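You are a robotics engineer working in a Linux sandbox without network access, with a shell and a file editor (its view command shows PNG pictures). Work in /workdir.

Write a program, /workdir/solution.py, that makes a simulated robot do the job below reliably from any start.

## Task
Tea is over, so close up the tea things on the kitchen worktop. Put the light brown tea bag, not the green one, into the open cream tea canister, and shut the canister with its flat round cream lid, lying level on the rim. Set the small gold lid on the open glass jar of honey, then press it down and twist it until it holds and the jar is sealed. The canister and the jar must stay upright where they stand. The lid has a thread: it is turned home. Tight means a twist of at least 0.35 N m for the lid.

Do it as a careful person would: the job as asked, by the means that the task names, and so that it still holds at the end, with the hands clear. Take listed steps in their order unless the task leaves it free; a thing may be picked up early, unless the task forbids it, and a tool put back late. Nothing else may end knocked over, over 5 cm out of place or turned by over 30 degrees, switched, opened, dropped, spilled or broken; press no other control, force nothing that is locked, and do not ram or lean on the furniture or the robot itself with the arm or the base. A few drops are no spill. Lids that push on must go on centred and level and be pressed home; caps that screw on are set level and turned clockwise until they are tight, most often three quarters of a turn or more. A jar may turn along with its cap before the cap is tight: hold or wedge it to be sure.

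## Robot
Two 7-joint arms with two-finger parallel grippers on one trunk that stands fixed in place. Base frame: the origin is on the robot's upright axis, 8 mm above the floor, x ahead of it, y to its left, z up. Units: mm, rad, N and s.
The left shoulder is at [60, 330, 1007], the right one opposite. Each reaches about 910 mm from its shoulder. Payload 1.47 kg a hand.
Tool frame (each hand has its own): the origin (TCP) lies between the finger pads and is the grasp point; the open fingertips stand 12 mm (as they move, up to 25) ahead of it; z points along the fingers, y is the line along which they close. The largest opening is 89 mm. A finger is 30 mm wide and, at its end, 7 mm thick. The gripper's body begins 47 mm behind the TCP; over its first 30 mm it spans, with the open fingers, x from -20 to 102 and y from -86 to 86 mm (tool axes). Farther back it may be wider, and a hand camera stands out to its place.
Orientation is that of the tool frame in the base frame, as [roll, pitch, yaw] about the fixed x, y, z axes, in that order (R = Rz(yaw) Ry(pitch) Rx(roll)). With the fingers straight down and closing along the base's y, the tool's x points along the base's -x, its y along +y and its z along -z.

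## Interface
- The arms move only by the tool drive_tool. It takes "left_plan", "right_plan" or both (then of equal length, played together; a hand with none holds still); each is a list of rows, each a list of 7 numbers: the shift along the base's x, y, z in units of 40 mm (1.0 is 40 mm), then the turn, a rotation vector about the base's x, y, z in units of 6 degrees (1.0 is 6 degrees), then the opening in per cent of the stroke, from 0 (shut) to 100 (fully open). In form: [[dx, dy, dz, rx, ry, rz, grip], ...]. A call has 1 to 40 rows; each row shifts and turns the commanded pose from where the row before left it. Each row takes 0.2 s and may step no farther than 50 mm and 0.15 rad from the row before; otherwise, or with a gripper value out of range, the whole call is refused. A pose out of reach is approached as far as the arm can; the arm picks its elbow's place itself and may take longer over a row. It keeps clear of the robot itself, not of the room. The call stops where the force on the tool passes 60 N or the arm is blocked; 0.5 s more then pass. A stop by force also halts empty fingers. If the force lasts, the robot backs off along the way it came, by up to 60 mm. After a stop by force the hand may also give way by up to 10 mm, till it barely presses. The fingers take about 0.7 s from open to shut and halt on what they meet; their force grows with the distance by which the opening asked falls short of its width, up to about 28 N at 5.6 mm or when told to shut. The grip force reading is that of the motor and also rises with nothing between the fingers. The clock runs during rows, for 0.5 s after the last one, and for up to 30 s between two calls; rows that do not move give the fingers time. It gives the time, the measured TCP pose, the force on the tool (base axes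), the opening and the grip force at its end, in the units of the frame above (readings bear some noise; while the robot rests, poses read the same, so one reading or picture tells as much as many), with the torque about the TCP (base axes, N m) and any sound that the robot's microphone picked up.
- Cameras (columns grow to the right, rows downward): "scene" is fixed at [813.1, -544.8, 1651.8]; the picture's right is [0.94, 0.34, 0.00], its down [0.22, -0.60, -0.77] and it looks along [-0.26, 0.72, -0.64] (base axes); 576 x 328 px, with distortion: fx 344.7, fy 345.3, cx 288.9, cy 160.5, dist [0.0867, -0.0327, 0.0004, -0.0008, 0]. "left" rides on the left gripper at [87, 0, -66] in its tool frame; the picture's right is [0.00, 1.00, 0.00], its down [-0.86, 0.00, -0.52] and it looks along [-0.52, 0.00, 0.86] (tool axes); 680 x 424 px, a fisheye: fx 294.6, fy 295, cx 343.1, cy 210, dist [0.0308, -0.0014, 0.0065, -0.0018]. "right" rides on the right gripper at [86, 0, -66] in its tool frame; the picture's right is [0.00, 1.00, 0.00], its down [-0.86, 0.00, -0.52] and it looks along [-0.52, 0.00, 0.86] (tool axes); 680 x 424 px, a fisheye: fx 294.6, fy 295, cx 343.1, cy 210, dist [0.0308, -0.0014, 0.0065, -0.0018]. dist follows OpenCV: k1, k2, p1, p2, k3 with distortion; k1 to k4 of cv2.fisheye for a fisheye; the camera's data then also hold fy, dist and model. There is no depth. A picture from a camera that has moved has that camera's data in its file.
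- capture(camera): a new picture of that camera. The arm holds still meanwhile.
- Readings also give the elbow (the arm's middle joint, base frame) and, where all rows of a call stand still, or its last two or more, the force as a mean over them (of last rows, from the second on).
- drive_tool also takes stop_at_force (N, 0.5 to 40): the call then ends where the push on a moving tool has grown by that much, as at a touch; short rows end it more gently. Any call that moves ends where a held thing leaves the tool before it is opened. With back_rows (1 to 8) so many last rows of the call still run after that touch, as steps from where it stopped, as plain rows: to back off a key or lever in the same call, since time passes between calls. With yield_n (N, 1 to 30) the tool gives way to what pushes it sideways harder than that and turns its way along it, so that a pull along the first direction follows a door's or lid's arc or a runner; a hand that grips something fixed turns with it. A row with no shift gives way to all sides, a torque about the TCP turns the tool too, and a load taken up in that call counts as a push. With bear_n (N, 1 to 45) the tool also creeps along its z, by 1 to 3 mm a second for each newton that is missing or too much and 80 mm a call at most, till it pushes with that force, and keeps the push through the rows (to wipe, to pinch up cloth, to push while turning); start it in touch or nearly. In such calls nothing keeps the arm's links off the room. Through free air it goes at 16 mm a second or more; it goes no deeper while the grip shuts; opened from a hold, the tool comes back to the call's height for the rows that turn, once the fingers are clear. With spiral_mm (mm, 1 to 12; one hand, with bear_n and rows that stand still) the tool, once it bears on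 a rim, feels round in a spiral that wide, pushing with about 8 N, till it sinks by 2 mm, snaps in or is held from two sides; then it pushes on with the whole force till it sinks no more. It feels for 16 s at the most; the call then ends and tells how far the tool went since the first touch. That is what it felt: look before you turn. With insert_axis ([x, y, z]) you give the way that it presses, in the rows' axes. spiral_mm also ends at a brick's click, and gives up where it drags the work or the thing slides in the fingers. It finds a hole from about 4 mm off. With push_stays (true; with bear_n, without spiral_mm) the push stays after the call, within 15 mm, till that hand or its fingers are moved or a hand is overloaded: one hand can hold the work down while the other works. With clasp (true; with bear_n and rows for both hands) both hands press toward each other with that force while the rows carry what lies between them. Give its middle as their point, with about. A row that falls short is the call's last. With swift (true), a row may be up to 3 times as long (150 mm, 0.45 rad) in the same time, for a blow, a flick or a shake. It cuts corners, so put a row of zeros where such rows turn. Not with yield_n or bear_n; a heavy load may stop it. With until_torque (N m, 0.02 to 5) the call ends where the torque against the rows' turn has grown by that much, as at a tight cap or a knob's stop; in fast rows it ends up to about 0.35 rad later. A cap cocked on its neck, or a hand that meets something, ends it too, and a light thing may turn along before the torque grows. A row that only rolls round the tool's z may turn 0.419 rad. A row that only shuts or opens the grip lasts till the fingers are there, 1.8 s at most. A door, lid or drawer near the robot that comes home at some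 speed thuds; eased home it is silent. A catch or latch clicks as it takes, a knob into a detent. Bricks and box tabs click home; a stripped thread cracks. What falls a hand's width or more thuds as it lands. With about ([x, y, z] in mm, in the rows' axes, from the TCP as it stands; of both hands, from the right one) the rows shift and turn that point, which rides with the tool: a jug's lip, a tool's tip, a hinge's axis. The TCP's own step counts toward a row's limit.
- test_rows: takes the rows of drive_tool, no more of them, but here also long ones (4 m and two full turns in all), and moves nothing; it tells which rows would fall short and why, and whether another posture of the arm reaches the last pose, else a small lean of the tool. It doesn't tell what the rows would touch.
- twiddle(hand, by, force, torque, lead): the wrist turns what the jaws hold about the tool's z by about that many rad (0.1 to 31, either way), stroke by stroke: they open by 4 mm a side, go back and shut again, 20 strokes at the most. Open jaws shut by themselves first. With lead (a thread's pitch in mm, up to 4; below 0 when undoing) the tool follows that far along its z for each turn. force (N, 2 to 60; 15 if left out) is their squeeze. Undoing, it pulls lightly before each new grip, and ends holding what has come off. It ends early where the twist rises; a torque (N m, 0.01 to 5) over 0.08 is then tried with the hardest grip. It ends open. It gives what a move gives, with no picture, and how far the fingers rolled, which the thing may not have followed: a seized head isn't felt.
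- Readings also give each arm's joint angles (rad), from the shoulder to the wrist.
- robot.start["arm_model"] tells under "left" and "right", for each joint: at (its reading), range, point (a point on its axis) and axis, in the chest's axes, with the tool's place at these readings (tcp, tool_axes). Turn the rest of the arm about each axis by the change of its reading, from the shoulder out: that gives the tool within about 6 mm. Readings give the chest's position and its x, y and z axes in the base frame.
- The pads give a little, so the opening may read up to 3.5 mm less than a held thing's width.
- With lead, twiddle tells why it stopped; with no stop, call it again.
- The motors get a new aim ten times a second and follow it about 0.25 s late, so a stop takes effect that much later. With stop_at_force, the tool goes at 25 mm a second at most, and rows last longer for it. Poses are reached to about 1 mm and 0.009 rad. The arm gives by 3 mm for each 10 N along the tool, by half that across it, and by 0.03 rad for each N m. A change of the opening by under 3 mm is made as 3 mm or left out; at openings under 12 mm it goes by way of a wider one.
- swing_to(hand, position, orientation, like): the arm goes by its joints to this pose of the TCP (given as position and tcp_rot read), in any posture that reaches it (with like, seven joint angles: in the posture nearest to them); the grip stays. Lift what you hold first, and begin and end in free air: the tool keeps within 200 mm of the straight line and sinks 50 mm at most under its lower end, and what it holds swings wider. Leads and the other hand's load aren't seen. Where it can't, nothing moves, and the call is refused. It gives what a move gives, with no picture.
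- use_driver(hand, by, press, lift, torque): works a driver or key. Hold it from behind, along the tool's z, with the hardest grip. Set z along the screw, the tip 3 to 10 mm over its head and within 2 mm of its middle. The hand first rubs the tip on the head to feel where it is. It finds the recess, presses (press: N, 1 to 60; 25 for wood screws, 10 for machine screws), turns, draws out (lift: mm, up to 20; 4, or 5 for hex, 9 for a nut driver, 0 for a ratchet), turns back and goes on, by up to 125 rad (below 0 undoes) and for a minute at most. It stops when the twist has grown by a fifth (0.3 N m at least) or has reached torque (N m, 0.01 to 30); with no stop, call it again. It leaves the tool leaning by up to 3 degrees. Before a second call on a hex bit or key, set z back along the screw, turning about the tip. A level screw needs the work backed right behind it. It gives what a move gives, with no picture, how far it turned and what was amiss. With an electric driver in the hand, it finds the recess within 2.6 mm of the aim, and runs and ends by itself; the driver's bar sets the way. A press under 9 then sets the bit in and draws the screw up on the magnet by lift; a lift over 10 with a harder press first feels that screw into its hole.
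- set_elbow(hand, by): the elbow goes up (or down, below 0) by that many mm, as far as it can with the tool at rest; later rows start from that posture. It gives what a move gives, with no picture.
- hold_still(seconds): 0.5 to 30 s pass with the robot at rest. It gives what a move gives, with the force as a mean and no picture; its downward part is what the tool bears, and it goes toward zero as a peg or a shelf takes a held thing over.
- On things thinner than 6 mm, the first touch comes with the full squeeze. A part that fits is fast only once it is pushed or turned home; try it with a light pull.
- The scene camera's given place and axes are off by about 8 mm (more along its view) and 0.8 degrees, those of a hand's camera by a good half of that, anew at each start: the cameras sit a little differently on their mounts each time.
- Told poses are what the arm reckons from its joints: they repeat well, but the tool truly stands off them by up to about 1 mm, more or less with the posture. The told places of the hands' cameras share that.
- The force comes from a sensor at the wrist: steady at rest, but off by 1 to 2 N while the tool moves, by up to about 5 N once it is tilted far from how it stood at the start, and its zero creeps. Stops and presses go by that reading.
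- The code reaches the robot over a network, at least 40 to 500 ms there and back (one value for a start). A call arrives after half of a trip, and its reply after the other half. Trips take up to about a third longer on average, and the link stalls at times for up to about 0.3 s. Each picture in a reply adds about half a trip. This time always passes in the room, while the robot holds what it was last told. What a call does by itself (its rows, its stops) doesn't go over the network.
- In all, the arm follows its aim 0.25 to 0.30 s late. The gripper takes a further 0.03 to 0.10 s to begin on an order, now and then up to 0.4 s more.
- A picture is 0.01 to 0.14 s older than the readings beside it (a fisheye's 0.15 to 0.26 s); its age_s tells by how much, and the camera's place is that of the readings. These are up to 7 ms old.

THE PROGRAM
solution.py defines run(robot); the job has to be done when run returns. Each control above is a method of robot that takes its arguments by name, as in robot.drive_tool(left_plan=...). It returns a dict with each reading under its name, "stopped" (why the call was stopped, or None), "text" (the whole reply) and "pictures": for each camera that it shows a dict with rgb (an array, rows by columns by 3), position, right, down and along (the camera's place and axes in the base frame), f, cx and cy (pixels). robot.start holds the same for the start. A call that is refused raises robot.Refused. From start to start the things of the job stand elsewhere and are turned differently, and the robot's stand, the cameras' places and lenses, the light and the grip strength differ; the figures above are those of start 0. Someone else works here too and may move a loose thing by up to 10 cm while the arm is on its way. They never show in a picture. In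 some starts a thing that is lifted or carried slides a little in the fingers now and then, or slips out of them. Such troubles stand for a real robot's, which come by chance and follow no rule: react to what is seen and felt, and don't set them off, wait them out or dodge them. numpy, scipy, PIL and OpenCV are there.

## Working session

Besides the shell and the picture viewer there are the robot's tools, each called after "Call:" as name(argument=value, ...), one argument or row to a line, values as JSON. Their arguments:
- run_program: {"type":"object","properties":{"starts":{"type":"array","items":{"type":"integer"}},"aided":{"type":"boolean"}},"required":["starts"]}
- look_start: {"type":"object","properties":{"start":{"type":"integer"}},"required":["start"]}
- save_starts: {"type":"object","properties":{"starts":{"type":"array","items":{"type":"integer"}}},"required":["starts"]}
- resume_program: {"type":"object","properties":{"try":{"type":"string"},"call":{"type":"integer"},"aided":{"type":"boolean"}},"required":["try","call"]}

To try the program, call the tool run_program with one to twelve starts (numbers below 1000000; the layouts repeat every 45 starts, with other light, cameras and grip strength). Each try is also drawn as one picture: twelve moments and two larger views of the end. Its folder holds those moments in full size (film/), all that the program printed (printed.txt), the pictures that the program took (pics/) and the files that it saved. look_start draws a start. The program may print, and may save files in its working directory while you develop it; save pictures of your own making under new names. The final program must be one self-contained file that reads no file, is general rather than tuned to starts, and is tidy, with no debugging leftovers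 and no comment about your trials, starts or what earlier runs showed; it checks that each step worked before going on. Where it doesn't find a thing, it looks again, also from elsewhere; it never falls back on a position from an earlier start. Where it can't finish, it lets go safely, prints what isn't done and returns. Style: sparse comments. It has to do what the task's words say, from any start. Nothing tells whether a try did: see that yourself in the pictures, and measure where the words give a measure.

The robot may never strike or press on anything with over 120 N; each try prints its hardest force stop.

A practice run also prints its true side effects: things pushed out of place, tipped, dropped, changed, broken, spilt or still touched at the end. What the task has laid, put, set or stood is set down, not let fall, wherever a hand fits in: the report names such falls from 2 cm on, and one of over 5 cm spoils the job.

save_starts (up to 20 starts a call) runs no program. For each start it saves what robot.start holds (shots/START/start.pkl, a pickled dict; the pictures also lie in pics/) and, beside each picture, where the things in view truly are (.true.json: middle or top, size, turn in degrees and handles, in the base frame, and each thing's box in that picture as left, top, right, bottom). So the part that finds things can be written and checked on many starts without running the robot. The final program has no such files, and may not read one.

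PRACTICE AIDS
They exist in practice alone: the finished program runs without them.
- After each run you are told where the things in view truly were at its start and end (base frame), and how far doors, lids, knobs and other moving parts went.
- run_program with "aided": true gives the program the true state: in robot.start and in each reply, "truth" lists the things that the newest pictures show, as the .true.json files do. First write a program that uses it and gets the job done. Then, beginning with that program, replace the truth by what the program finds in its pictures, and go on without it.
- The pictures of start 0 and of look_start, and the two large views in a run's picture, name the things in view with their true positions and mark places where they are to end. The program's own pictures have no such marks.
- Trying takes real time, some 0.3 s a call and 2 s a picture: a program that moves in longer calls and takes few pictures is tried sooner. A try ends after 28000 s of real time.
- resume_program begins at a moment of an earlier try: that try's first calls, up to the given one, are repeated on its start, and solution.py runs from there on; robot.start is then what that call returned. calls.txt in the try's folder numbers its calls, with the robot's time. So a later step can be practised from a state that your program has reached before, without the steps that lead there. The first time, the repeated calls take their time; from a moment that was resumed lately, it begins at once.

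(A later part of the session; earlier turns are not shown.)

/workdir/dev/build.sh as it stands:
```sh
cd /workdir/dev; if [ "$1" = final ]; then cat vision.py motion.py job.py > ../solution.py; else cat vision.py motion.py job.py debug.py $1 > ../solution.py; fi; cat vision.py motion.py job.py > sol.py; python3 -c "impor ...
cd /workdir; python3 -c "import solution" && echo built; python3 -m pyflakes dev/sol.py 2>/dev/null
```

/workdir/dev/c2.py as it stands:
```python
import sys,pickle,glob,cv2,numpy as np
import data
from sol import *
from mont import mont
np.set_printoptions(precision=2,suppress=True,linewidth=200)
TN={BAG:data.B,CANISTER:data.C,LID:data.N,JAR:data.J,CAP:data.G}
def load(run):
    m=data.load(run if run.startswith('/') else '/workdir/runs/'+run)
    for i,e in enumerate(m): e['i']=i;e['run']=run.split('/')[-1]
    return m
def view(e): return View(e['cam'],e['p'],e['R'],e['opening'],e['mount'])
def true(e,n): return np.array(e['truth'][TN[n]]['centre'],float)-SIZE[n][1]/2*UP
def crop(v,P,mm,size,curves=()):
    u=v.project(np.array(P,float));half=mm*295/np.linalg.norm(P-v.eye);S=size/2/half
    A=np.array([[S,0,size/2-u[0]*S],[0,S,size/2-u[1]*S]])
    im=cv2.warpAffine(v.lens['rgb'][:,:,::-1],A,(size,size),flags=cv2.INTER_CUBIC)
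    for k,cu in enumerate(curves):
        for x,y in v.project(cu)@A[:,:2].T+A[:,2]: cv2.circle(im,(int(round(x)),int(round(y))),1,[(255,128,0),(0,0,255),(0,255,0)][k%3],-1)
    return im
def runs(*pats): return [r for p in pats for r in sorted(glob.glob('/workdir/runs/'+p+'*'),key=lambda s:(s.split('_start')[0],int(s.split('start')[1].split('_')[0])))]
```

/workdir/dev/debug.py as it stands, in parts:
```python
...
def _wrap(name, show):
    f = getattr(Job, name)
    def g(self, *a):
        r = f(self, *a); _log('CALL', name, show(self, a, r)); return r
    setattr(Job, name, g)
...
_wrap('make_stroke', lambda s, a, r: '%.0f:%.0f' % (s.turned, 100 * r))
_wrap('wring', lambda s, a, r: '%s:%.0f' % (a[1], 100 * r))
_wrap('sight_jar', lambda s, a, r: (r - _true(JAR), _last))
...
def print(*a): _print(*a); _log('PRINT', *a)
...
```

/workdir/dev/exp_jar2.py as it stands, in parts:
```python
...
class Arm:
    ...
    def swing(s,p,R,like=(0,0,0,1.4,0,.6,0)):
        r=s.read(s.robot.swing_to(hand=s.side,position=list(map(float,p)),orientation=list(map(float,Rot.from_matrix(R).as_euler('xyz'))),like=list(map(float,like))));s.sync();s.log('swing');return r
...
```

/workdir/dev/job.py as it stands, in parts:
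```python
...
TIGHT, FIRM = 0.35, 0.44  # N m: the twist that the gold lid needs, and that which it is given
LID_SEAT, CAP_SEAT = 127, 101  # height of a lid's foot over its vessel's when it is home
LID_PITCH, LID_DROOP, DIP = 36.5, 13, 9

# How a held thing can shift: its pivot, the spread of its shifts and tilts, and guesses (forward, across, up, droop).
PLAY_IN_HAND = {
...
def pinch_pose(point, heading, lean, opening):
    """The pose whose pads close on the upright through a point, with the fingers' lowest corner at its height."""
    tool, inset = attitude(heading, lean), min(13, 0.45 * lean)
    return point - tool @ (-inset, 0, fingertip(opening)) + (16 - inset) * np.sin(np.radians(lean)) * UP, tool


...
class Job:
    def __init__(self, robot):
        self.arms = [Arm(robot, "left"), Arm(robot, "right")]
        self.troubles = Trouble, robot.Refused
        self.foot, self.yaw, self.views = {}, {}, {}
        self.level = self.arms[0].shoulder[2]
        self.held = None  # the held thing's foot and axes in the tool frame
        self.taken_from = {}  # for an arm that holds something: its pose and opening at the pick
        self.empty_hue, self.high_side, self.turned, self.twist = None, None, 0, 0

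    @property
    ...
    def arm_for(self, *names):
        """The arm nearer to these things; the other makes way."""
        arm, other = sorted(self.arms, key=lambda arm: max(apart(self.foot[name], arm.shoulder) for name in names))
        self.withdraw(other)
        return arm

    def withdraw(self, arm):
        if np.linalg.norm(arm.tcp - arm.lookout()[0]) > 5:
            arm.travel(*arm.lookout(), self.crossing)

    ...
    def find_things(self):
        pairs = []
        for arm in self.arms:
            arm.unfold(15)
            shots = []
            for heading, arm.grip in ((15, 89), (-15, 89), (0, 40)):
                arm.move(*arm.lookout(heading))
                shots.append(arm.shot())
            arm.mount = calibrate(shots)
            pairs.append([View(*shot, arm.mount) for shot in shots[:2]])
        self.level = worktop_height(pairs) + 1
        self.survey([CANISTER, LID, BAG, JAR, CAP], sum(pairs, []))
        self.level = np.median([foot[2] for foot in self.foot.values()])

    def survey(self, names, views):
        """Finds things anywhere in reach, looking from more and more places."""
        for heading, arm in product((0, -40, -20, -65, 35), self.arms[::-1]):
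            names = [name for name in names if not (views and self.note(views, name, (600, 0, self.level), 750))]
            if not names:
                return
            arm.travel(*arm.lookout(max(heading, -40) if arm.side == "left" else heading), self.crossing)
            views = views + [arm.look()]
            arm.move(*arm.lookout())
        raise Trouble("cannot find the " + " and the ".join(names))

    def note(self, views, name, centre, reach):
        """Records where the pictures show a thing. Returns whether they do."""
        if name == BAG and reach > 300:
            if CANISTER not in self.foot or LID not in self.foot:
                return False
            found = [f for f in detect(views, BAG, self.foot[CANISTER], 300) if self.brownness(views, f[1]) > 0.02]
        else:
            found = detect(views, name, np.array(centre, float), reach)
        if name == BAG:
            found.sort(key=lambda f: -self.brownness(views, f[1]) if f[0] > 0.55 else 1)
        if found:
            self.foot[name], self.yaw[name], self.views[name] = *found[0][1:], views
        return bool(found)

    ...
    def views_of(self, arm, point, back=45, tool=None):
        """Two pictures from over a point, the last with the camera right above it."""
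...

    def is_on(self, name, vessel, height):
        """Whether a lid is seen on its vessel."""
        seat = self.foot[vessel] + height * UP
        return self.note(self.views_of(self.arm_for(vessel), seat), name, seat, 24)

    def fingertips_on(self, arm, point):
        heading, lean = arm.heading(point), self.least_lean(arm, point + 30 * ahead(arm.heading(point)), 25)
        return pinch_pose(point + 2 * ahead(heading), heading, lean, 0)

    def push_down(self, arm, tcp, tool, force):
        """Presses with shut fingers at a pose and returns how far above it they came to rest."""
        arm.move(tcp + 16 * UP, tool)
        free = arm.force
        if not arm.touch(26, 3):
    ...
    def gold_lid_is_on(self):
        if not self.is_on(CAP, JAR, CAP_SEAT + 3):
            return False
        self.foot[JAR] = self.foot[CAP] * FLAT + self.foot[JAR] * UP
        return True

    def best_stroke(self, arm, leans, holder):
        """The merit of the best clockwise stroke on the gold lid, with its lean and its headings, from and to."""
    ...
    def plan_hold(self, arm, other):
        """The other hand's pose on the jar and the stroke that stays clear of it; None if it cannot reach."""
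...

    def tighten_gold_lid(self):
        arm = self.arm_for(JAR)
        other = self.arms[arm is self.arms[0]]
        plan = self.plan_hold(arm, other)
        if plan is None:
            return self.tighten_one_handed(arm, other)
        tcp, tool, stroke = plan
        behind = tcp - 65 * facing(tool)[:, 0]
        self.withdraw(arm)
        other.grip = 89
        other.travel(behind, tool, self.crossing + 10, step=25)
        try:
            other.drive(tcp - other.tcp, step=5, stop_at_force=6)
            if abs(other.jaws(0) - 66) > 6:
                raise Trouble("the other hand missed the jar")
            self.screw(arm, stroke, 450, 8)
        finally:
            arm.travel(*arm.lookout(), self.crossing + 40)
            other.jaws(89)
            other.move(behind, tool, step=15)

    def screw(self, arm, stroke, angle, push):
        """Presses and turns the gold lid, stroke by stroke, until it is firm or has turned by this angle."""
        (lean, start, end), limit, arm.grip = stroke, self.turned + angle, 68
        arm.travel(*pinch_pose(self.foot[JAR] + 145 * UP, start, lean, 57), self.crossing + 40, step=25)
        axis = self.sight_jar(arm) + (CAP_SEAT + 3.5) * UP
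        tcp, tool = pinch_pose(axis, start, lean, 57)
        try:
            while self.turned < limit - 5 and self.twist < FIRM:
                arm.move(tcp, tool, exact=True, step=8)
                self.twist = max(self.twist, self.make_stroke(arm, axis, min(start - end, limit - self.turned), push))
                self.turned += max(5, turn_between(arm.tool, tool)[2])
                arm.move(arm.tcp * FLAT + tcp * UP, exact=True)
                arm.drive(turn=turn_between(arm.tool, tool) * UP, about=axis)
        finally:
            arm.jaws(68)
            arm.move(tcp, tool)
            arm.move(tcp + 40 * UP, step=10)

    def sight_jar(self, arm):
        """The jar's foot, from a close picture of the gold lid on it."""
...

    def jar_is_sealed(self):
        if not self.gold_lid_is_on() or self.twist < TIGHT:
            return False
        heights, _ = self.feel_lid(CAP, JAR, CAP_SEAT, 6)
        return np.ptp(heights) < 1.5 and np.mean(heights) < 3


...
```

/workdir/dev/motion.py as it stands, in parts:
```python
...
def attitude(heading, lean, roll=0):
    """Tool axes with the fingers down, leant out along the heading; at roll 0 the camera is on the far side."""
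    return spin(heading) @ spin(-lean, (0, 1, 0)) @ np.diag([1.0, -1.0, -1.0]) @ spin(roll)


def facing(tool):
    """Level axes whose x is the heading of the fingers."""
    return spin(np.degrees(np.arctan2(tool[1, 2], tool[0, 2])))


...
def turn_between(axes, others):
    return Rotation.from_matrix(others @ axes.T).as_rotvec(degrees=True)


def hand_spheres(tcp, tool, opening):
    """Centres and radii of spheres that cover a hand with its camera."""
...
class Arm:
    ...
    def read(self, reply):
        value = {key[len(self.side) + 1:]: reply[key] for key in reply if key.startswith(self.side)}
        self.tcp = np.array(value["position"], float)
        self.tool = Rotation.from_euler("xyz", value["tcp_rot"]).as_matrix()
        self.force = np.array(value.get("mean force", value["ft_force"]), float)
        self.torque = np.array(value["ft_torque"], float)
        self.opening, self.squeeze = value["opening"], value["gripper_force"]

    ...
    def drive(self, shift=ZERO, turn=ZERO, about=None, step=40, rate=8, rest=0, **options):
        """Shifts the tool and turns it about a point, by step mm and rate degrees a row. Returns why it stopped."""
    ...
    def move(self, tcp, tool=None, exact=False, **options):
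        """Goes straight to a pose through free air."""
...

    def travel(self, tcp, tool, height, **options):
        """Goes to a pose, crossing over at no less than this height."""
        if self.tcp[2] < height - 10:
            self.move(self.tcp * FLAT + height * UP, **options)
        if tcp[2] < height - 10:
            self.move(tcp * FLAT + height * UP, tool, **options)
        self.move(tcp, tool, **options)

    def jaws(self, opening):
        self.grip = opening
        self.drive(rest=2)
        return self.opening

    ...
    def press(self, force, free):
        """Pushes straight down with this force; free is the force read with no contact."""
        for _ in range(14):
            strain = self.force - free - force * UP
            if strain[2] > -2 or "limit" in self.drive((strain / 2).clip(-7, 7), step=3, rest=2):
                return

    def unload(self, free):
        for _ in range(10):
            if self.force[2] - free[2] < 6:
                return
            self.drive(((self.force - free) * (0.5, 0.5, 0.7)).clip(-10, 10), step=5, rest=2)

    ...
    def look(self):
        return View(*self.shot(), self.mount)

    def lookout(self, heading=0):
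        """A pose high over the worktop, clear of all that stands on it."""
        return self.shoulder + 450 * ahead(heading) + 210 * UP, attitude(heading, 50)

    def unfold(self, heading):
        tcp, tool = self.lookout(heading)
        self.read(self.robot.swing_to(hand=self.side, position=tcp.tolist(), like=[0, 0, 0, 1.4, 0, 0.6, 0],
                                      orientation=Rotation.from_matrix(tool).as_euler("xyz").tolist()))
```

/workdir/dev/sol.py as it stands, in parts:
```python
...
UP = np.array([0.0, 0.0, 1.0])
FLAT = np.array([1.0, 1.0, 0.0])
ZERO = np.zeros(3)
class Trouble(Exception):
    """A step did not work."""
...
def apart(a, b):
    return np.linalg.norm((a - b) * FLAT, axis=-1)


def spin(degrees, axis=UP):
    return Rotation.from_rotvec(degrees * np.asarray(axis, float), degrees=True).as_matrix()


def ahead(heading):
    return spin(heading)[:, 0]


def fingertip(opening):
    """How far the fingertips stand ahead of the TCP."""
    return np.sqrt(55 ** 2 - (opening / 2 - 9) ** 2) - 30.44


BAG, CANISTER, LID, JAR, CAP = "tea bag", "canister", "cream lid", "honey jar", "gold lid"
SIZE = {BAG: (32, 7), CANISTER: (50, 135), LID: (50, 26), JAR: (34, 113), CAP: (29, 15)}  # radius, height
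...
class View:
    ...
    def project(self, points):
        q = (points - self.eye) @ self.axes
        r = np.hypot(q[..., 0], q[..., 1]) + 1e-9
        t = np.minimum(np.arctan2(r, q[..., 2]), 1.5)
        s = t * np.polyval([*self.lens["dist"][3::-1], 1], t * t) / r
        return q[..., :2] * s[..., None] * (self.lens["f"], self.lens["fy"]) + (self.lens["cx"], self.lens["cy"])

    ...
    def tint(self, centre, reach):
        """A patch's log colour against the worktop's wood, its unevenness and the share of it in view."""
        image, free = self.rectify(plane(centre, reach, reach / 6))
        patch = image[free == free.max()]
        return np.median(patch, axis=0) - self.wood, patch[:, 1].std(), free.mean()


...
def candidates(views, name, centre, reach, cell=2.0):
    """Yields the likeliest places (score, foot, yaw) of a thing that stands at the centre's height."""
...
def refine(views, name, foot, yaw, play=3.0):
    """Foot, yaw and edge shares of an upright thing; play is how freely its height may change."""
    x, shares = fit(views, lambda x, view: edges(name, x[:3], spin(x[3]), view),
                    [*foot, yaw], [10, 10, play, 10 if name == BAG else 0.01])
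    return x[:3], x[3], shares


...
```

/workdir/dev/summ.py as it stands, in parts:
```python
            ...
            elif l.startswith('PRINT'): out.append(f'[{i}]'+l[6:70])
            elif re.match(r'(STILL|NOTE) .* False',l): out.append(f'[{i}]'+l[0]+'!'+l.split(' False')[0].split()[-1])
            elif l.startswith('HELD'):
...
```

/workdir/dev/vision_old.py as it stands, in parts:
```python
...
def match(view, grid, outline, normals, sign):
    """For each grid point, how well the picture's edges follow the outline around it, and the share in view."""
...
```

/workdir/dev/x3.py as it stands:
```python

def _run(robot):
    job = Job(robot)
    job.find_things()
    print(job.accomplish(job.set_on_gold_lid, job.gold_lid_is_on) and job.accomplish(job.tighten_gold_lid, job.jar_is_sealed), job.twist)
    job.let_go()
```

```bash
cd /workdir/dev; cp job.py job_v28.py; cp motion.py motion_v28.py; python3 - <<'E'
import re
m=open('motion.py').read()
a=m.index('    def travel(');b=m.index('    def jaws(')
m=m[:a]+'''    def swing(self, tcp, tool):
        """Goes by the joints into an easy posture; on a straight way out, the shoulder may wind up."""
        self.read(self.robot.swing_to(hand=self.side, position=tcp.tolist(), like=[0, 0, 0, 1.4, 0, 0.6, 0],
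                                      orientation=Rotation.from_matrix(tool).as_euler("xyz").tolist()))

    def travel(self, tcp, tool, height, **options):
        """Goes to a pose, crossing over at no less than this height."""
        if self.tcp[2] > self.lookout()[0][2] - 5:
            with suppress(self.robot.Refused):
                self.swing((tcp - 40 * ahead(self.heading(tcp))) * FLAT + max(tcp[2], height + 40) * UP, tool)
        elif self.tcp[2] < height - 10:
            self.move(self.tcp * FLAT + height * UP, **options)
        if tcp[2] < height - 10:
            self.move(tcp * FLAT + height * UP, tool, **options)
        self.move(tcp, tool, **options)

'''+m[b:]
a=m.index('    def lookout(')
m=m[:a]+'''    def lookout(self, heading=0, lean=50):
        """A pose high over the worktop, clear of all that stands on it."""
        return self.shoulder + 450 * ahead(heading) + 210 * UP, attitude(heading, lean)
'''
open('motion.py','w').write(m)

j=open('job.py').read()
j=j.replace('''            arm.unfold(15)
''','''            arm.swing(*arm.lookout(15))
''')
a=j.index('    def survey(');b=j.index('    def note(')
j=j[:a]+'''    def survey(self, names, views):
        """Finds things anywhere in reach, looking from more and more places."""
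        def missing():
            return [name for name in names if not any(
                some and self.note(some, name, (600, 0, self.level), 750) for some in (views, views[-1:]))]

        names = missing()
        for (heading, lean), arm in product(LOOKOUTS, self.arms[::-1]):
            if names:
                arm.travel(*arm.lookout(max(heading, -40) if arm.side == "left" else heading, lean), self.crossing)
                views = views + [arm.look()]
                self.withdraw(arm)
                names = missing()
        if names:
            raise Trouble("cannot find the " + " and the ".join(names))

'''+j[b:]
j=j.replace('''LID_PITCH, LID_DROOP, DIP = 36.5, 13, 9
''','''LID_PITCH, LID_DROOP, DIP = 36.5, 13, 9
LOOKOUTS = (0, 30), (-45, 30), (-20, 55), (-65, 45), (35, 40)  # heading and lean
''')
a=j.index('    def is_on(');b=j.index('    def fingertips_on(')
j=j[:a]+'''    def is_on(self, name, vessel, height):
        """Whether a lid is seen on its vessel; both may have been moved."""
        seat = self.foot[vessel] + height * UP
        views = self.views_of(self.arm_for(vessel), seat)
        if not any(self.note(views, name, seat, reach) for reach in (24, 130)):
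            return False
        if apart(self.foot[name], seat) > 24:
            self.foot[vessel] = self.foot[name] * FLAT + self.foot[vessel] * UP
            seat = self.foot[vessel] + height * UP
            return self.note(self.views_of(self.arm_for(vessel), seat), name, seat, 24)
        return True

'''+j[b:]
a=j.index('    def tighten_gold_lid(');b=j.index('    def jar_is_sealed(')
j=j[:a]+'''    def tighten_gold_lid(self):
        arm = self.arm_for(JAR)
        other = self.arms[arm is self.arms[0]]
        plan = self.plan_hold(arm, other)
        if plan is None:
            return self.tighten_one_handed(arm, other)
        tcp, tool, stroke = plan
        behind = tcp - 65 * facing(tool)[:, 0]
        self.withdraw(arm)
        other.grip = 89
        other.travel(behind, tool, self.crossing + 10, step=25)
        try:
            self.sight_jar(arm, stroke)
            other.drive(tcp - other.tcp, step=5, stop_at_force=6)
            if apart(tcp, other.tcp) > 5:
                raise Trouble("the other hand does not get to the jar")
            if apart(tcp, self.foot[JAR]) > 20:  # mere fingertips squeeze the jar away unless its lid is held
                self.screw(arm, stroke, 450, 13, other)
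            elif abs(other.jaws(0) - 66) < 6:
                self.screw(arm, stroke, 450, 8)
            else:
                raise Trouble("the other hand missed the jar")
        finally:
            arm.travel(*arm.lookout(), self.crossing + 40)
            other.jaws(89)
            other.move(behind, tool, step=15)

    def sight_jar(self, arm, stroke):
        """The jar's foot, from a picture of the gold lid on it, taken just over the start of the stroke."""
        (lean, start, _), arm.grip = stroke, 68
        above = pinch_pose(self.foot[JAR] + 145 * UP, start, lean, 57)
        arm.travel(*above, self.crossing + 40 if apart(above[0], arm.tcp) > 10 else 0, step=25)
        foot, _, shares = refine([arm.look()], CAP, self.foot[JAR] + (CAP_SEAT + 1.5) * UP, 0, 2)
        if shares[0] < 0.5:
            raise Trouble("the jar has moved")
        self.foot[CAP], self.foot[JAR] = foot, foot * FLAT + self.foot[JAR] * UP
        return self.foot[JAR]

    def screw(self, arm, stroke, angle, push, helper=None):
        """Presses and turns the gold lid, stroke by stroke, until it is firm or has turned by this angle."""
        (lean, start, end), limit = stroke, self.turned + angle
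        axis = self.sight_jar(arm, stroke) + (CAP_SEAT + 3.5) * UP
        tcp, tool = pinch_pose(axis, start, lean, 57)
        try:
            while self.turned < limit - 5 and self.twist < FIRM:
                arm.move(tcp, tool, exact=True, step=8)
                twist = self.make_stroke(arm, axis, min(start - end, limit - self.turned), push, helper)
                self.twist = max(self.twist, twist)
                self.turned += max(5, turn_between(arm.tool, tool)[2])
                arm.move(arm.tcp * FLAT + tcp * UP, exact=True)
                arm.drive(turn=turn_between(arm.tool, tool) * UP, about=axis)
        finally:
            arm.jaws(68)
            arm.move(tcp, tool)
            arm.move(tcp + 40 * UP, step=10)

    def make_stroke(self, arm, axis, angle, push, helper):
        """One clockwise stroke, which goes on in small steps if it is stopped early. Returns the twist at its end."""
        tool, free, idle = arm.tool, arm.force, arm.twist(axis)
        if abs(arm.jaws(0) - 57) > 4:
            raise Trouble("the fingers missed the gold lid")
        arm.press(push, free)
        if helper:
            helper.jaws(50)
        arm.drive(ZERO, -angle * UP, axis, rate=1.5, until_torque=0.2)
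        for _ in range(int(min(angle, 20) - turn_between(arm.tool, tool)[2])):
            strain = (arm.force - arm.tool @ tool.T @ free - push * UP) * (UP if helper else 1)
            arm.drive((0.4 * strain).clip(-8, 8), -UP, axis, rest=2)
            if arm.twist(axis) - idle > FIRM + 0.08:
                break
        arm.drive(rest=2)
        loaded = arm.twist(axis)
        if helper:
            helper.jaws(76)
        arm.unload(free)
        arm.jaws(68)
        return loaded - arm.twist(axis)

    def tighten_one_handed(self, arm, other):
        """Pressing keeps the jar still only while the lid runs down its thread, so the last twist is wrung on."""
        stroke = self.best_stroke(arm, [15], hand_spheres(other.tcp, other.tool, 89))[1]
        if stroke is None:
            raise Trouble("the jar stands too far off for one hand")
        if self.jar_stand is None:
            self.screw(arm, stroke, max(290 - self.turned, 40), 16)
            self.jar_stand = self.foot[JAR]
        while self.twist < FIRM and self.wring_offset < 22 and self.gold_lid_is_on():
            jar = self.sight_jar(arm, stroke)
            if apart(jar, self.jar_stand) > 25:
                raise Trouble("the jar wanders off")
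            side = 1 if apart(jar, arm.shoulder) < apart(self.jar_stand, arm.shoulder) - 3 else -1
            self.twist = max(self.twist, self.wring(arm, self.wring_offset, side))
            self.wring_offset += 1.5

    def wring(self, arm, offset, side):
        """Shuts one finger on the lid and one on the jar, off their axis. Returns the twist between them.

        The jar creeps outward with side 1 and inward with side -1.
        """
        jar, axes = self.foot[JAR], spin(arm.heading(self.foot[JAR]))
        tool = axes @ spin(-28 * side, (1, 0, 0)) @ attitude(0, 0)
        on_jar = side * axes @ (-offset, np.sqrt(SIZE[JAR][0] ** 2 - offset ** 2), 0) + 73 * UP
        on_lid = side * axes @ (-offset, -np.sqrt(SIZE[CAP][0] ** 2 - offset ** 2), 0) + 115 * UP
        width = side * (on_lid - on_jar) @ tool[:, 1]
        tcp, arm.grip = jar + on_jar - tool @ (15 * side, -side * width / 2, fingertip(width)), width + 12
        arm.move(tcp + 55 * UP, tool)
        arm.move(tcp, tool, exact=True, step=8)
        free, idle, twist = arm.force, arm.twist(jar), 0
        arm.jaws(width + 3)
        for arm.grip, sink, turn in ((width - 8, 6, 0), (width - 16, 8, 0), (width - 16, 4, 10)):
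            arm.drive(-sink * UP, -turn * UP, jar, step=2, rate=1, rest=3)
            if arm.squeeze < 5:
                break
            twist = max(twist, 0.85 * arm.squeeze * offset / 1000 + arm.twist(jar) - idle)
        arm.unload(free)
        arm.jaws(min(width + 14, 89))
        arm.move(arm.tcp + 55 * UP, step=10)
        return twist

'''+j[b:]
j=j.replace('''        self.empty_hue, self.high_side, self.turned, self.twist = None, None, 0, 0
''','''        self.empty_hue = self.high_side = self.jar_stand = None
        self.turned, self.twist, self.wring_offset = 0, 0, 12
''')
open('job.py','w').write(j)
d=open('debug.py').read()
d=d.replace("_wrap('wring', lambda s, a, r: '%s:%.0f' % (a[1], 100 * r))","_wrap('wring', lambda s, a, r: '%s:%.0f' % (a[1] * a[2], 100 * r))")
open('debug.py','w').write(d)
E
sh build.sh x3.py
```

```text
built
```

Call:
run_program(
  starts=[31,33,37,46,91],
  aided=true,
)

```text
start 31: the program ran to its end; ended at 513 s after 342 calls; force stops 0; side effects: none; picture: runs/037_start31/film.png
truly, at the start (base frame, mm): breakfast tea bag middle [722.0, 198.0, 917.0], turned 6.0 degrees; tea canister middle [849.0, 231.0, 981.0], turned 6.0 degrees; tea canister lid middle [737.0, 351.0, 927.0], turned 6.0 degrees; clover honey jar middle [897.0, -97.0, 970.0], turned -105.0 degrees
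truly, at the end (base frame, mm): breakfast tea bag middle [722.0, 198.0, 917.0], turned 6.0 degrees; tea canister middle [849.0, 231.0, 981.0], turned 6.0 degrees; tea canister lid middle [737.0, 351.0, 927.0], turned 6.0 degrees; clover honey jar middle [892.0, -103.0, 970.0], turned -136.0 degrees
True 0.5269672644103043

start 33: the program ran to its end; ended at 430 s after 227 calls; force stops 0; side effects: none; picture: runs/037_start33/film.png
truly, at the start (base frame, mm): breakfast tea bag middle [657.0, 200.0, 910.0], turned 5.0 degrees; tea canister middle [785.0, 231.0, 974.0], turned 5.0 degrees; tea canister lid middle [674.0, 352.0, 920.0], turned 5.0 degrees; clover honey jar middle [857.0, -121.0, 963.0], turned -94.0 degrees
truly, at the end (base frame, mm): breakfast tea bag middle [657.0, 200.0, 910.0], turned 5.0 degrees; tea canister middle [785.0, 231.0, 974.0], turned 5.0 degrees; tea canister lid middle [674.0, 352.0, 920.0], turned 5.0 degrees; clover honey jar middle [855.0, -121.0, 963.0], turned -95.0 degrees
True 0.6973068215146214

start 37: the program ran to its end; ended at 429 s after 257 calls; force stops 2, the hardest at 67 N; side effects: none; picture: runs/037_start37/film.png
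truly, at the start (base frame, mm): breakfast tea bag middle [578.0, -369.0, 919.0], turned -47.0 degrees; tea canister middle [681.0, -450.0, 983.0], turned -47.0 degrees; tea canister lid middle [708.0, -288.0, 928.0], turned -47.0 degrees; clover honey jar middle [496.0, -667.0, 972.0], turned -79.0 degrees
truly, at the end (base frame, mm): breakfast tea bag middle [578.0, -369.0, 919.0], turned -47.0 degrees; tea canister middle [681.0, -450.0, 983.0], turned -47.0 degrees; tea canister lid middle [708.0, -288.0, 928.0], turned -47.0 degrees; clover honey jar middle [505.0, -672.0, 972.0], turned -122.0 degrees; lid middle [505.0, -672.0, 1025.0], turned 37.0 degrees
truly, parts that move: front right ring knob turns from 0 (shut) to 165 (open) degrees: 0 at the start, 0 to 0 on the way, 0 at the end; top oven dial turns from 0 (shut) to 200 (open) degrees: 0 at the start, 0 to 0 on the way, 0 at the end
Trouble: the right arm was stopped: stopped in row 5 (right hand): the force on the tool passed its limit at 67 N (the readings are from after the stop); the commanded pose is now the measured one
Trouble: the right arm was stopped: stopped in row 5 (right hand): the force on the tool passed its limit at 61 N (the readings are from after the stop); the commanded pose is now the measured one
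Trouble: the right arm does not reach
Trouble: the right arm was stopped: stopped in row 2 (right hand): the arm was blocked (hand on something outside); the commanded pose is now the measured one
Trouble: the right arm does not reach
Trouble: the right arm was stopped: stopped in row 2 (right hand): the arm was blocked (hand on something outside); the commanded pose is now the measured one
False 0.29382155437133517

start 46: the program ran to its end; ended at 418 s after 269 calls; force stops 0; side effects: none; picture: runs/037_start46/film.png
truly, at the start (base frame, mm): breakfast tea bag middle [615.0, -384.0, 914.0], turned -50.0 degrees; tea canister middle [715.0, -470.0, 978.0], turned -50.0 degrees; tea canister lid middle [750.0, -310.0, 924.0], turned -50.0 degrees; clover honey jar middle [504.0, -610.0, 967.0], turned 160.0 degrees
truly, at the end (base frame, mm): breakfast tea bag middle [615.0, -384.0, 914.0], turned -50.0 degrees; tea canister middle [715.0, -470.0, 978.0], turned -50.0 degrees; tea canister lid middle [750.0, -310.0, 924.0], turned -50.0 degrees; clover honey jar middle [501.0, -605.0, 967.0], turned 141.0 degrees; lid middle [501.0, -605.0, 1020.0], turned 39.0 degrees
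truly, parts that move: front right ring knob turns from 0 (shut) to 165 (open) degrees: 0 at the start, 0 to 0 on the way, 0 at the end; back right ring knob turns from 0 (shut) to 165 (open) degrees: 0 at the start, 0 to 0 on the way, 0 at the end; top oven dial turns from 0 (shut) to 200 (open) degrees: 0 at the start, 0 to 0 on the way, 0 at the end
False 0.1959442902468921

start 91: the program ran to its end; ended at 351 s after 209 calls; force stops 0; side effects: none; picture: runs/037_start91/film.png
truly, at the start (base frame, mm): breakfast tea bag middle [615.0, -384.0, 914.0], turned -50.0 degrees; tea canister middle [715.0, -470.0, 978.0], turned -50.0 degrees; tea canister lid middle [750.0, -310.0, 924.0], turned -50.0 degrees; clover honey jar middle [504.0, -610.0, 967.0], turned 160.0 degrees
truly, at the end (base frame, mm): breakfast tea bag middle [615.0, -384.0, 914.0], turned -50.0 degrees; tea canister middle [715.0, -470.0, 978.0], turned -50.0 degrees; tea canister lid middle [750.0, -310.0, 924.0], turned -50.0 degrees; clover honey jar middle [502.0, -605.0, 967.0], turned 79.0 degrees; lid middle [502.0, -605.0, 1020.0], turned -15.0 degrees
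truly, parts that move: front right ring knob turns from 0 (shut) to 165 (open) degrees: 0 at the start, 0 to 0 on the way, 0 at the end; back right ring knob turns from 0 (shut) to 165 (open) degrees: 0 at the start, 0 to 0 on the way, 0 at the end; top oven dial turns from 0 (shut) to 200 (open) degrees: 0 at the start, 0 to 0 on the way, 0 at the end
True 0.4559396154341365
```

```bash
cd /workdir/dev; python3 summ.py 037; grep -n "passed its\|blocked\|PRINT" ../runs/037_start37/log.txt | cut -c1-220 | head -12
```

```text
31: cap T rel(0,0,56)t0 y118 jar(-1,0)-2 | plan (([-25.5,19.2,66.]),([75.,50.7,20.7]),'right') | s241:25 | s261:21 | s280:17 | s300:53 | cap T rel(0,0,53)t0 y209 jar(-5,-6)-31 | [-2. -2.1 -2.2] | [363]True 0.5269672644103043 | END lid(-112,120,-54)t0 can(0,0)
33: cap T rel(0,0,56)t0 y104 jar(-2,0)0 | plan (([-8.2,9.6,66.]),([65.,59.7,24.7]),'right') | s245:13 | s263:70 | cap T rel(0,0,53)t0 y194 jar(-3,0)-1 | [-1. -0.9 -1.1] | [245]True 0.6973068215146214 | END lid(-111,121,-54)t0 can(0,0)
37: [16]N!lid | [17]N!lid | [20]N!lid | [21]N!lid | [24]N!lid | [25]N!lid | [29]N!lid | [30]N!lid | [34]N!lid | [35]N!lid | [39]N!lid | [40]N!lid | [44]N!lid | [45]N!lid | [49]N!lid | [50]N!lid | [54]N!lid | cap T rel(0,0,55)t0 y55 jar(0,2)0 | plan None | s275:2 | cap T rel(0,0,53)t0 y170 jar(-4,4)-47 | w12:29 | cap T rel(0,0,53)t0 y159 jar(9,-5)-43 | [221]Trouble: the right arm was stopped: stopped in row 5 (right hand | cap T rel(0,0,53)t0 y159 jar(9,-5)-43 | plan None | cap T rel(0,0,53)t0 y159 jar(9,-5)-43 | [247]Trouble: the right arm was stopped: stopped in row 5 (right hand | cap T rel(0,0,53)t0 y159 jar(9,-5)-43 | plan None | cap T rel(0,0,53)t0 y159 jar(9,-5)-43 | [274]Trouble: the right arm does not reach | [278]Trouble: the right arm was stopped: stopped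 in row 2 (right hand | plan None | cap T rel(0,0,53)t0 y159 jar(9,-5)-43 | [297]Trouble: the right arm does not reach | [301]Trouble: the right arm was stopped: stopped in row 2 (right hand | [304]False 0.29382155437133517 | END lid(27,162,-55)t0 can(0,0)
46: [16]N!lid | [17]N!lid | cap T rel(0,0,56)t0 y168 jar(-1,1)0 | plan None | s277:-0 | cap T rel(0,0,53)t0 y271 jar(-1,2)-34 | w-12:9 | cap T rel(0,0,53)t0 y257 jar(-15,7)-27 | w13.5:0 | cap T rel(0,0,53)t0 y258 jar(-8,6)-30 | w15.0:0 | cap T rel(0,0,53)t0 y258 jar(-1,4)-31 | w-16.5:15 | cap T rel(0,0,53)t0 y258 jar(-13,7)-28 | w18.0:20 | cap T rel(0,0,53)t0 y258 jar(-3,4)-25 | w19.5:0 | cap T rel(0,0,53)t0 y258 jar(2,2)-23 | w-21.0:0 | cap T rel(0,0,53)t0 y258 jar(-3,5)-19 | plan None | cap T rel(0,0,53)t0 y258 jar(-3,5)-19 | plan None | cap T rel(0,0,53)t0 y258 jar(-3,5)-19 | plan None | cap T rel(0,0,53)t0 y258 jar(-3,5)-19 | [327]False 0.1959442902468921 | END lid(35,160,-54)t0 can(0,0)
91: [16]N!lid | [17]N!lid | [48]H gold lid s1.0 t-0.1/3 e(-0,0,-1) | cap T rel(0,0,56)t0 y166 jar(0,1)1 | plan None | s276:9 | cap T rel(0,0,53)t0 y282 jar(-1,2)-48 | w-12:36 | cap T rel(0,0,53)t0 y265 jar(-6,9)-54 | w13.5:46 | cap T rel(0,0,53)t0 y266 jar(-2,5)-81 | [1. 1.1 0.8] | [235]True 0.4559396154341365 | END lid(35,160,-54)t0 can(0,0)
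221:r move<wring<g<tighten_one_handed<tighten_gold_lid p [ 528.  -706.8 1045.9] d [ 0.3 -4.3 -2.5] F [-1.  -1.5  1.1] Tz 0.02 op 81.6 G 0.1 q [ 1.6 -0.5 -2.3  1.4  0.1  1.2 -0.1] ): the force on the tool passed its limit
222:PRINT Trouble: the right arm was stopped: stopped in row 5 (right hand): the force on the tool passed its limit at 67 N (the readings are from after the stop); the commanded pose is now the measured one
247:r move<wring<g<tighten_one_handed<tighten_gold_lid p [ 528.9 -704.1 1043.4] d [ 3.6 -1.7 -1.6] F [ 2.  -0.1  3. ] Tz 0.07 op 81.6 G 0.1 q [-0.2  0.5 -1.   1.4  0.9  1.5 -0.5] ): the force on the tool passed its limit
248:PRINT Trouble: the right arm was stopped: stopped in row 5 (right hand): the force on the tool passed its limit at 61 N (the readings are from after the stop); the commanded pose is now the measured one
275:PRINT Trouble: the right arm does not reach
277:r move<travel<withdraw<let_go<guarded<accomplish<r p [ 522.1 -692.5 1100.5] d [-0.1 -5.5 10.9] F [ 0.1 -0.3 -0.5] Tz 0.01 op 81.6 G 0.0 q [-0.5  0.7 -0.8  0.9  1.   1.9 -0.3] ): the arm was blocked (hand on something
278:r move<travel<views_of<is_on<gold_lid_is_on<g<jar_ p [ 516.2 -684.8 1092. ] d [-5.9  7.7 -8.5] F [ 0.1 -0.2 -0.1] Tz 0.01 op 88.8 G 0.1 q [-0.4  0.6 -0.8  1.   0.9  1.9 -0.3] ): the arm was blocked (hand on something
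279:PRINT Trouble: the right arm was stopped: stopped in row 2 (right hand): the arm was blocked (hand on something outside); the commanded pose is now the measured one
280:r move<travel<withdraw<let_go<guarded<accomplish<r p [ 514.2 -682.9 1118.3] d [-2.   1.9 26.3] F [ 0.4 -0.6 -0.2] Tz 0.03 op 88.8 G 0.0 q [-0.5  0.6 -0.8  0.9  0.9  2.  -0.3] ): the arm was blocked (hand on something
298:PRINT Trouble: the right arm does not reach
300:r move<travel<withdraw<let_go<guarded<accomplish<r p [ 519.2 -688.3 1085.3] d [ -3.1  -0.9 -13. ] F [ 0.5 -0.6 -0.6] Tz 0.05 op 81.6 G 0.0 q [-0.4  0.6 -0.8  1.   0.9  1.9 -0.3] ): the arm was blocked (hand on someth
301:r move<travel<views_of<is_on<gold_lid_is_on<g<jar_ p [ 512.3 -679.4 1094.3] d [-6.9  8.9  9. ] F [ 0.1 -0.4 -0.1] Tz 0.02 op 88.8 G 0.0 q [-0.4  0.6 -0.8  1.   0.9  1.9 -0.3] ): the arm was blocked (hand on something
```

View /workdir/runs/037_start37/film.png

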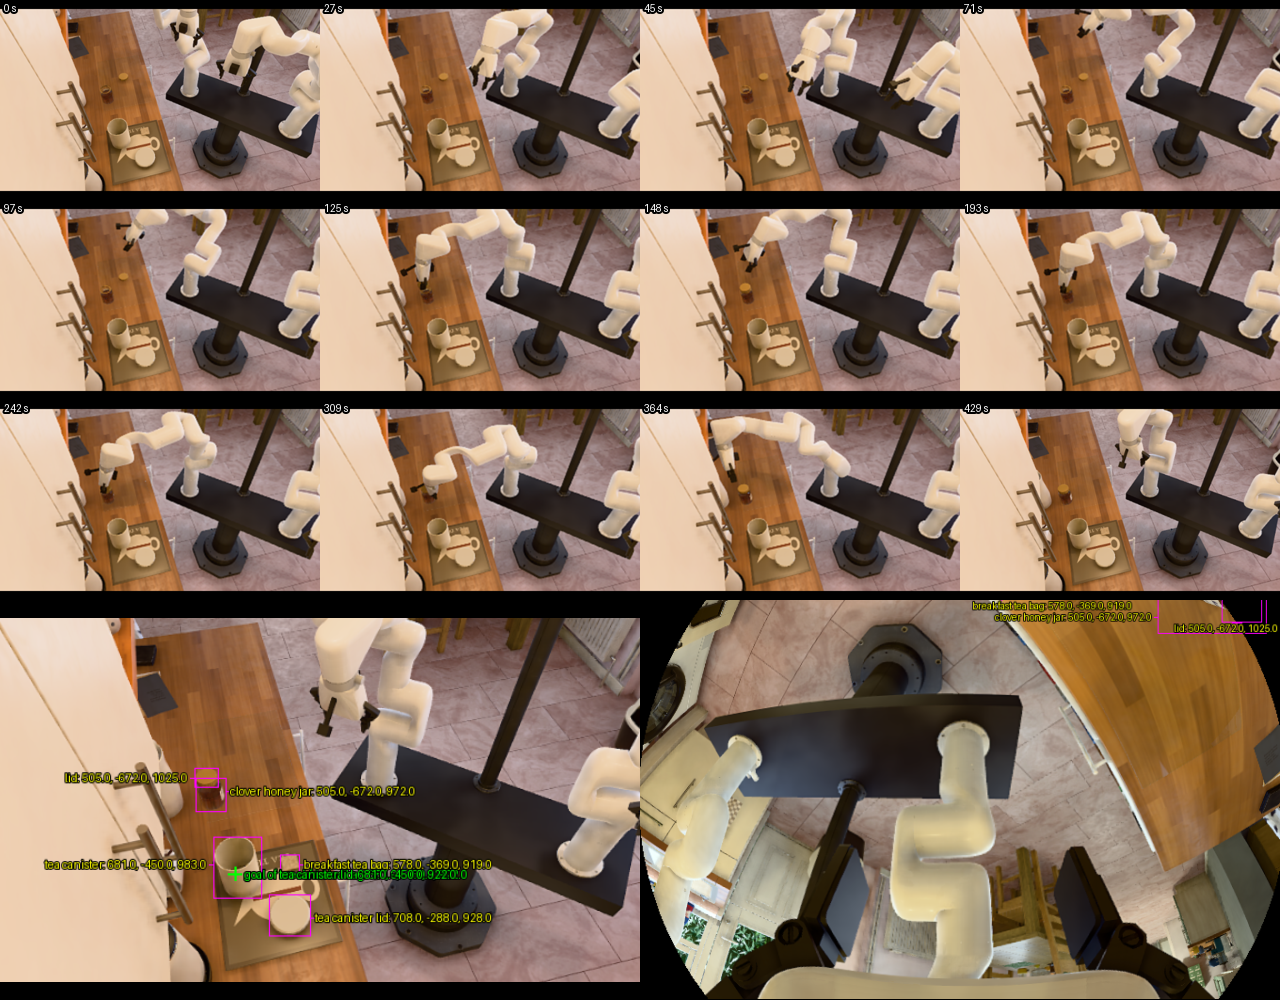

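```bash
cd /workdir/runs/037_start37; sed -n '216,224p;268,278p' log.txt | sed -E 's/^([lr] \w+<\w+)\S*/\1/; s/ +/ /g' | cut -c1-190; echo; sed -n '1,60p' log.txt | grep -a "NOTE.*gold\|survey" | sed -E 's/^([lr] \w+<\w+)\S*/\1/; s/ +/ /g; s/ d \[.* q / q /' | tail -5 | cut -c1-150; grep -a -m1 -o "gold lid:[^/]*" log.txt; grep -a -n "wring" ../037_start46/log.txt | sed -E 's/^([0-9]+:[lr] \w+<\w+)\S*/\1/; s/ +/ /g; s/ p \[[^]]*\]//; s/ q \[.*//' | head -28
```

```text
r move<travel p [ 506.3 -672.9 1082.8] d [ -0.9 0.2 -82.4] F [-0.3 -0.2 -0.3] Tz 0.02 op 67.6 G 0.0 q [ 1.6 -0.2 -2.2 1.7 -0. 1.2 -0.5] 
SHOT 29 tea bag:[578.0, -369.0, 919.0]/-47.0/0 canister:[681.0, -450.0, 983.0]/-47.0/0 cream lid:[708.0, -288.0, 928.0]/-47.0/0 honey jar:[505.0, -672.0, 972.0]/-122.0/0 gold lid:[505.0, -67
CALL sight_jar (array([ 1. , 0. , -1.1]), [np.float64(0.9263364060057534)])
r move<wring p [ 523.1 -695.9 1075.9] d [ 16.8 -23. -6.9] F [-0.1 -0.5 -0.3] Tz 0.02 op 81.6 G 0.1 q [ 1.8 -0.6 -2.3 1.2 0.1 1.5 0. ] 
r move<wring p [ 527.7 -702.5 1048.4] d [ 4.6 -6.6 -27.5] F [-2.1 -1. 34.4] Tz -0.15 op 81.6 G 0.1 q [ 1.7 -0.5 -2.3 1.4 0.1 1.3 -0.1] 
r move<wring p [ 528. -706.8 1045.9] d [ 0.3 -4.3 -2.5] F [-1. -1.5 1.1] Tz 0.02 op 81.6 G 0.1 q [ 1.6 -0.5 -2.3 1.4 0.1 1.2 -0.1] ): the force on the tool passed its limit 
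PRINT Trouble: the right arm was stopped: stopped in row 5 (right hand): the force on the tool passed its limit at 67 N (the readings are from after the stop); the commanded pose is now the 
r move<travel p [ 527.7 -703.3 1124.8] d [-0.3 3.5 78.9] F [ 0. -0.4 -0.5] Tz 0.01 op 81.6 G 0.1 q [ 1.8 -0.6 -2.3 1.1 0. 1.5 0. ] 
r move<travel p [ 528.8 -706.8 1124.9] d [ 1.1 -3.5 0.1] F [-0.1 -0.3 -0.6] Tz 0.02 op 81.6 G 0.1 q [ 1.7 -0.5 -2.3 1.1 0. 1.5 -0. ] 
SHOT 39 tea bag:[578.0, -369.0, 919.0]/-47.0/0 canister:[681.0, -450.0, 983.0]/-47.0/0 cream lid:[708.0, -288.0, 928.0]/-47.0/0 honey jar:[505.0, -672.0, 972.0]/-122.0/0 gold lid:[505.0, -67
CALL sight_jar (array([ 0.5, -0.3, -1.1]), [np.float64(0.8657935427294837)])
r move<wring p [ 523.9 -696.3 1075.2] d [ 17.8 -23.6 -8.1] F [ 0.2 -0.4 -0.4] Tz 0.03 op 81.6 G 0.1 q [-0.3 0.6 -0.9 1.1 0.9 1.8 -0.4] 
r move<wring p [ 522.8 -699.8 1031.8] d [ -1.1 -3.5 -43.4] F [ 1.2 -2.3 15.2] Tz 0.07 op 81.6 G 0.0 q [-0.2 0.6 -1. 1.3 0.9 1.7 -0.5] 
r move<wring p [ 523.3 -700.1 1029.9] d [ 0.5 -0.3 -1.9] F [ 1. -3.1 27.5] Tz 0.04 op 81.6 G 0.1 q [-0.2 0.6 -1. 1.3 0.9 1.7 -0.5] 
r move<wring p [ 522.9 -699.9 1027. ] d [-0.4 0.2 -2.9] F [-0.2 -4. 36.5] Tz -0.06 op 81.6 G 0.0 q [-0.2 0.6 -0.9 1.3 0.9 1.7 -0.5] 
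r move<wring p [ 522. -698.7 1025.9] d [-0.9 1.2 -1.1] F [-1.3 -5.2 43.5] Tz -0.11 op 81.6 G 0.0 q [-0.2 0.6 -0.9 1.3 0.9 1.7 -0.5] 
PRINT Trouble: the right arm does not reach
r move<travel p [ 522.2 -687. 1089.6] d [ 0.2 11.7 63.7] F [ 0.1 -0.4 -0.4] Tz 0.01 op 81.6 G 0.0 q [-0.5 0.7 -0.8 0.9 1. 2. -0.3] 
r move<travel p [ 522.1 -692.5 1100.5] d [-0.1 -5.5 10.9] F [ 0.1 -0.3 -0.5] Tz 0.01 op 81.6 G 0.0 q [-0.5 0.7 -0.8 0.9 1. 1.9 -0.3] ): the arm was blocked (hand on something 
r move<travel p [ 516.2 -684.8 1092. ] d [-5.9 7.7 -8.5] F [ 0.1 -0.2 -0.1] Tz 0.01 op 88.8 G 0.1 q [-0.4 0.6 -0.8 1. 0.9 1.9 -0.3] ): the arm was blocked (hand on something 

NOTE gold lid False None err 
l move<travel p [ 404.7 40.5 1216.7] q [ 0.2 -0.7 0.4 2.2 0.4 0.8 -0.3] 
l move<travel p [ 509. 330.3 1216.6] q [-0.2 -0.7 0.2 2.3 0.2 0.6 -0.2] 
NOTE gold lid False None err 
NOTE gold lid True [ 304.1 -694.2 913. ] err [ 0.1 -3.2 -2.5]
gold lid:[304.0, -691.0, 923.0]
163:r move<wring d [ 18.8 -22.6 -8.4] F [-0.3 -0.5 -0.3] Tz 0.01 op 82.9 G 0.0
164:r move<wring d [ 0.2 1.7 -54.5] F [-0.4 -0.5 -0.2] Tz 0.00 op 82.9 G 0.1
165:r move<wring d [-0.9 -0.7 -0.3] F [-0.4 -0.7 -0.3] Tz 0.00 op 82.9 G 0.1
166:r jaws<wring d [0. 0. 0.1] F [-0.6 -0.6 -0.3] Tz -0.02 op 73.9 G 0.2
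167:r wring<g d [ 1.1 -0.8 0.6] F [ 0.6 0.5 10.6] Tz -0.06 op 67.2 G 10.4
168:r wring<g d [ -1.5 0.8 -14.6] F [-0.3 -0.7 -0.4] Tz -0.01 op 55.2 G 0.0
169:r jaws<wring d [ 0. -0.1 0. ] F [-0.3 -0.7 -0.3] Tz 0.02 op 85.1 G 0.0
170:r move<wring d [ 0. -0.4 55.1] F [-0.5 -0.5 -0.3] Tz -0.01 op 85.1 G 0.2
171:CALL wring -12:9
184:r move<wring d [-19.7 23.2 -8.6] F [-0.2 -0.8 -0.3] Tz -0.02 op 82.0 G 0.1
185:r move<wring d [ -1.3 0.4 -56. ] F [-0.4 -0.8 0. ] Tz -0.01 op 82.0 G 0.1
186:r move<wring d [ 1.4 -0.9 0.6] F [ 0.1 -0.9 -0.6] Tz -0.04 op 82.0 G 0.1
187:r move<wring d [-0.4 0.8 0.1] F [-0.1 -1. -0.2] Tz -0.03 op 82.0 G 0.0
188:r jaws<wring d [0. 0.1 0. ] F [-0.1 -0.8 -0.2] Tz -0.02 op 72.8 G 0.0
189:r wring<g d [-0.3 0.1 -5.2] F [-1.1 -0.4 4.4] Tz -0.03 op 62.4 G 1.1
190:r jaws<wring d [0.1 0.1 0. ] F [-0.4 -0.8 0.1] Tz -0.01 op 83.2 G 0.1
191:r move<wring d [ 0.5 0. 55.1] F [-0.3 -0.9 -0.2] Tz -0.02 op 83.2 G 0.0
192:CALL wring 13.5:0
205:r move<wring d [-20.5 23.4 -8.8] F [-1. -0.5 -0.2] Tz 0.04 op 80.9 G 0.0
206:r move<wring d [ -0.1 0.7 -55.4] F [-0.1 -0.9 -0.2] Tz -0.02 op 80.9 G 0.1
207:r move<wring d [-0.7 -1.3 0.1] F [-0.3 -0.7 -0.5] Tz 0.00 op 80.9 G 0.1
208:r move<wring d [-0.1 1.2 0. ] F [-0.1 -0.8 -0.1] Tz -0.02 op 80.9 G 0.1
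209:r jaws<wring d [ 0.1 -0.1 0. ] F [-0.2 -0.8 -0.2] Tz 0.00 op 72.0 G 0.1
210:r wring<g d [ 0.1 -0.5 -5.2] F [-1.1 -0.6 2.8] Tz -0.02 op 61.3 G 0.0
211:r jaws<wring d [0. 0. 0.] F [-0.5 -0.8 -0.1] Tz -0.02 op 82.0 G 0.1
212:r move<wring d [-0.1 0.3 55.1] F [-0.1 -0.8 -0.4] Tz -0.02 op 82.0 G 0.0
213:CALL wring 15.0:0
226:r move<wring d [ 21.6 -25.6 -7.8] F [-0.4 -0.3 -0.6] Tz 0.00 op 78.7 G 0.0
```

```bash
cd /workdir/dev; python3 - <<'E'
j=open('job.py').read()
a=j.index('        if self.jar_stand is None:');b=j.index('    def jar_is_sealed(')
j=j[:a]+'''        if self.turned < 270:
            self.screw(arm, stroke, 290 - self.turned, 16)
        while self.twist < FIRM and self.wring_offsets and self.gold_lid_is_on():
            self.twist = max(self.twist, self.wring(arm, self.sight_jar(arm, stroke), self.wring_offsets.pop(0)))

    def wring(self, arm, jar, offset):
        """Shuts one finger on the lid and one on the jar, off their axis. Returns the twist between them."""
        axes = spin(arm.heading(jar))
        tool = axes @ spin(-28, (1, 0, 0)) @ attitude(0, 0)
        on_jar = axes @ (-offset, np.sqrt(SIZE[JAR][0] ** 2 - offset ** 2), 73)
        on_lid = axes @ (-offset, -np.sqrt(SIZE[CAP][0] ** 2 - offset ** 2), 115)
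        width = (on_lid - on_jar) @ tool[:, 1]
        tcp, arm.grip = jar + on_jar - tool @ (15, -width / 2, fingertip(width)), width + 12
        arm.move(tcp + 50 * UP, tool)
        if arm.drive(tcp - arm.tcp, step=5, stop_at_force=6):
            raise Trouble("the hand does not get down beside the jar")
        arm.move(tcp, tool, exact=True)
        free, squeeze = arm.force, 0
        arm.jaws(width + 3)
        for arm.grip, shift in ((width - 8, (0, 0, -6)), (width - 16, (0, 0, -8)), (width - 16, (-7, 0, -2))):
            arm.drive(axes @ shift, step=2, rest=3)
            squeeze = max(squeeze, arm.squeeze)
            if arm.squeeze < 5:
                break
        arm.unload(free)
        arm.jaws(width + 14)
        arm.move(tcp + 50 * UP, step=10)
        return 0.9 * squeeze * (offset - 1.5) / 1000

'''+j[b:]
j=j.replace('''        self.empty_hue = self.high_side = self.jar_stand = None
        self.turned, self.twist, self.wring_offset = 0, 0, 12
''','''        self.empty_hue = self.high_side = None
        self.turned, self.twist, self.wring_offsets = 0, 0, [12, 15, 18]
''')
open('job.py','w').write(j)
d=open('debug.py').read()
d=d.replace("(a[1] * a[2], 100 * r)","(a[2], 100 * r)")
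open('debug.py','w').write(d)
s=open('summ.py').read()
s=s.replace("elif re.match(r'(STILL|NOTE) .* False',l): out.append(","elif re.match(r'(STILL|NOTE) .* False',l) and not (out and l[0]=='N' and 'N!' in out[-1]): out.append(")
open('summ.py','w').write(s)
E
sh build.sh; cat > t.py <<'E'
from c2 import *
m=load('037_start37')[:14]
T=true(m[-1],CAP);ims=[]
for e in m[6:]:
    v=view(e);u=v.project(T+15*UP)
    if e['side']=='right':
        c=[(round(float(s),2),(f-T).round()) for s,f,y in candidates([v],CAP,T,20)]
        print(e['i'],u,v.tint(T+15*UP,15),c,refine([v],CAP,T,0,.3)[2]);ims.append(crop(v,T+15*UP,70,200))
cv2.imwrite('o.png',np.hstack(ims))
E
python3 t.py
```

```text
built
6 [548.79 349.81] (array([0.23, 0.34, 0.3 ], dtype=float32), np.float32(0.007220086), np.float32(0.31360948)) [] [0.74]
8 [402.37 250.9 ] (array([0.13, 0.26, 0.24], dtype=float32), np.float32(0.0063604484), np.float32(0.0591716)) [(0.65, array([1., 1., 0.]))] [1.]
10 [520.6 382.3] (array([-0.79, -0.61, -0.38], dtype=float32), np.float32(0.44432455), np.float32(0.0)) [] [0.]
12 [289.81 303.29] (array([0.38, 0.54, 0.72], dtype=float32), np.float32(0.009658634), np.float32(0.082840234)) [] [0.88]
```

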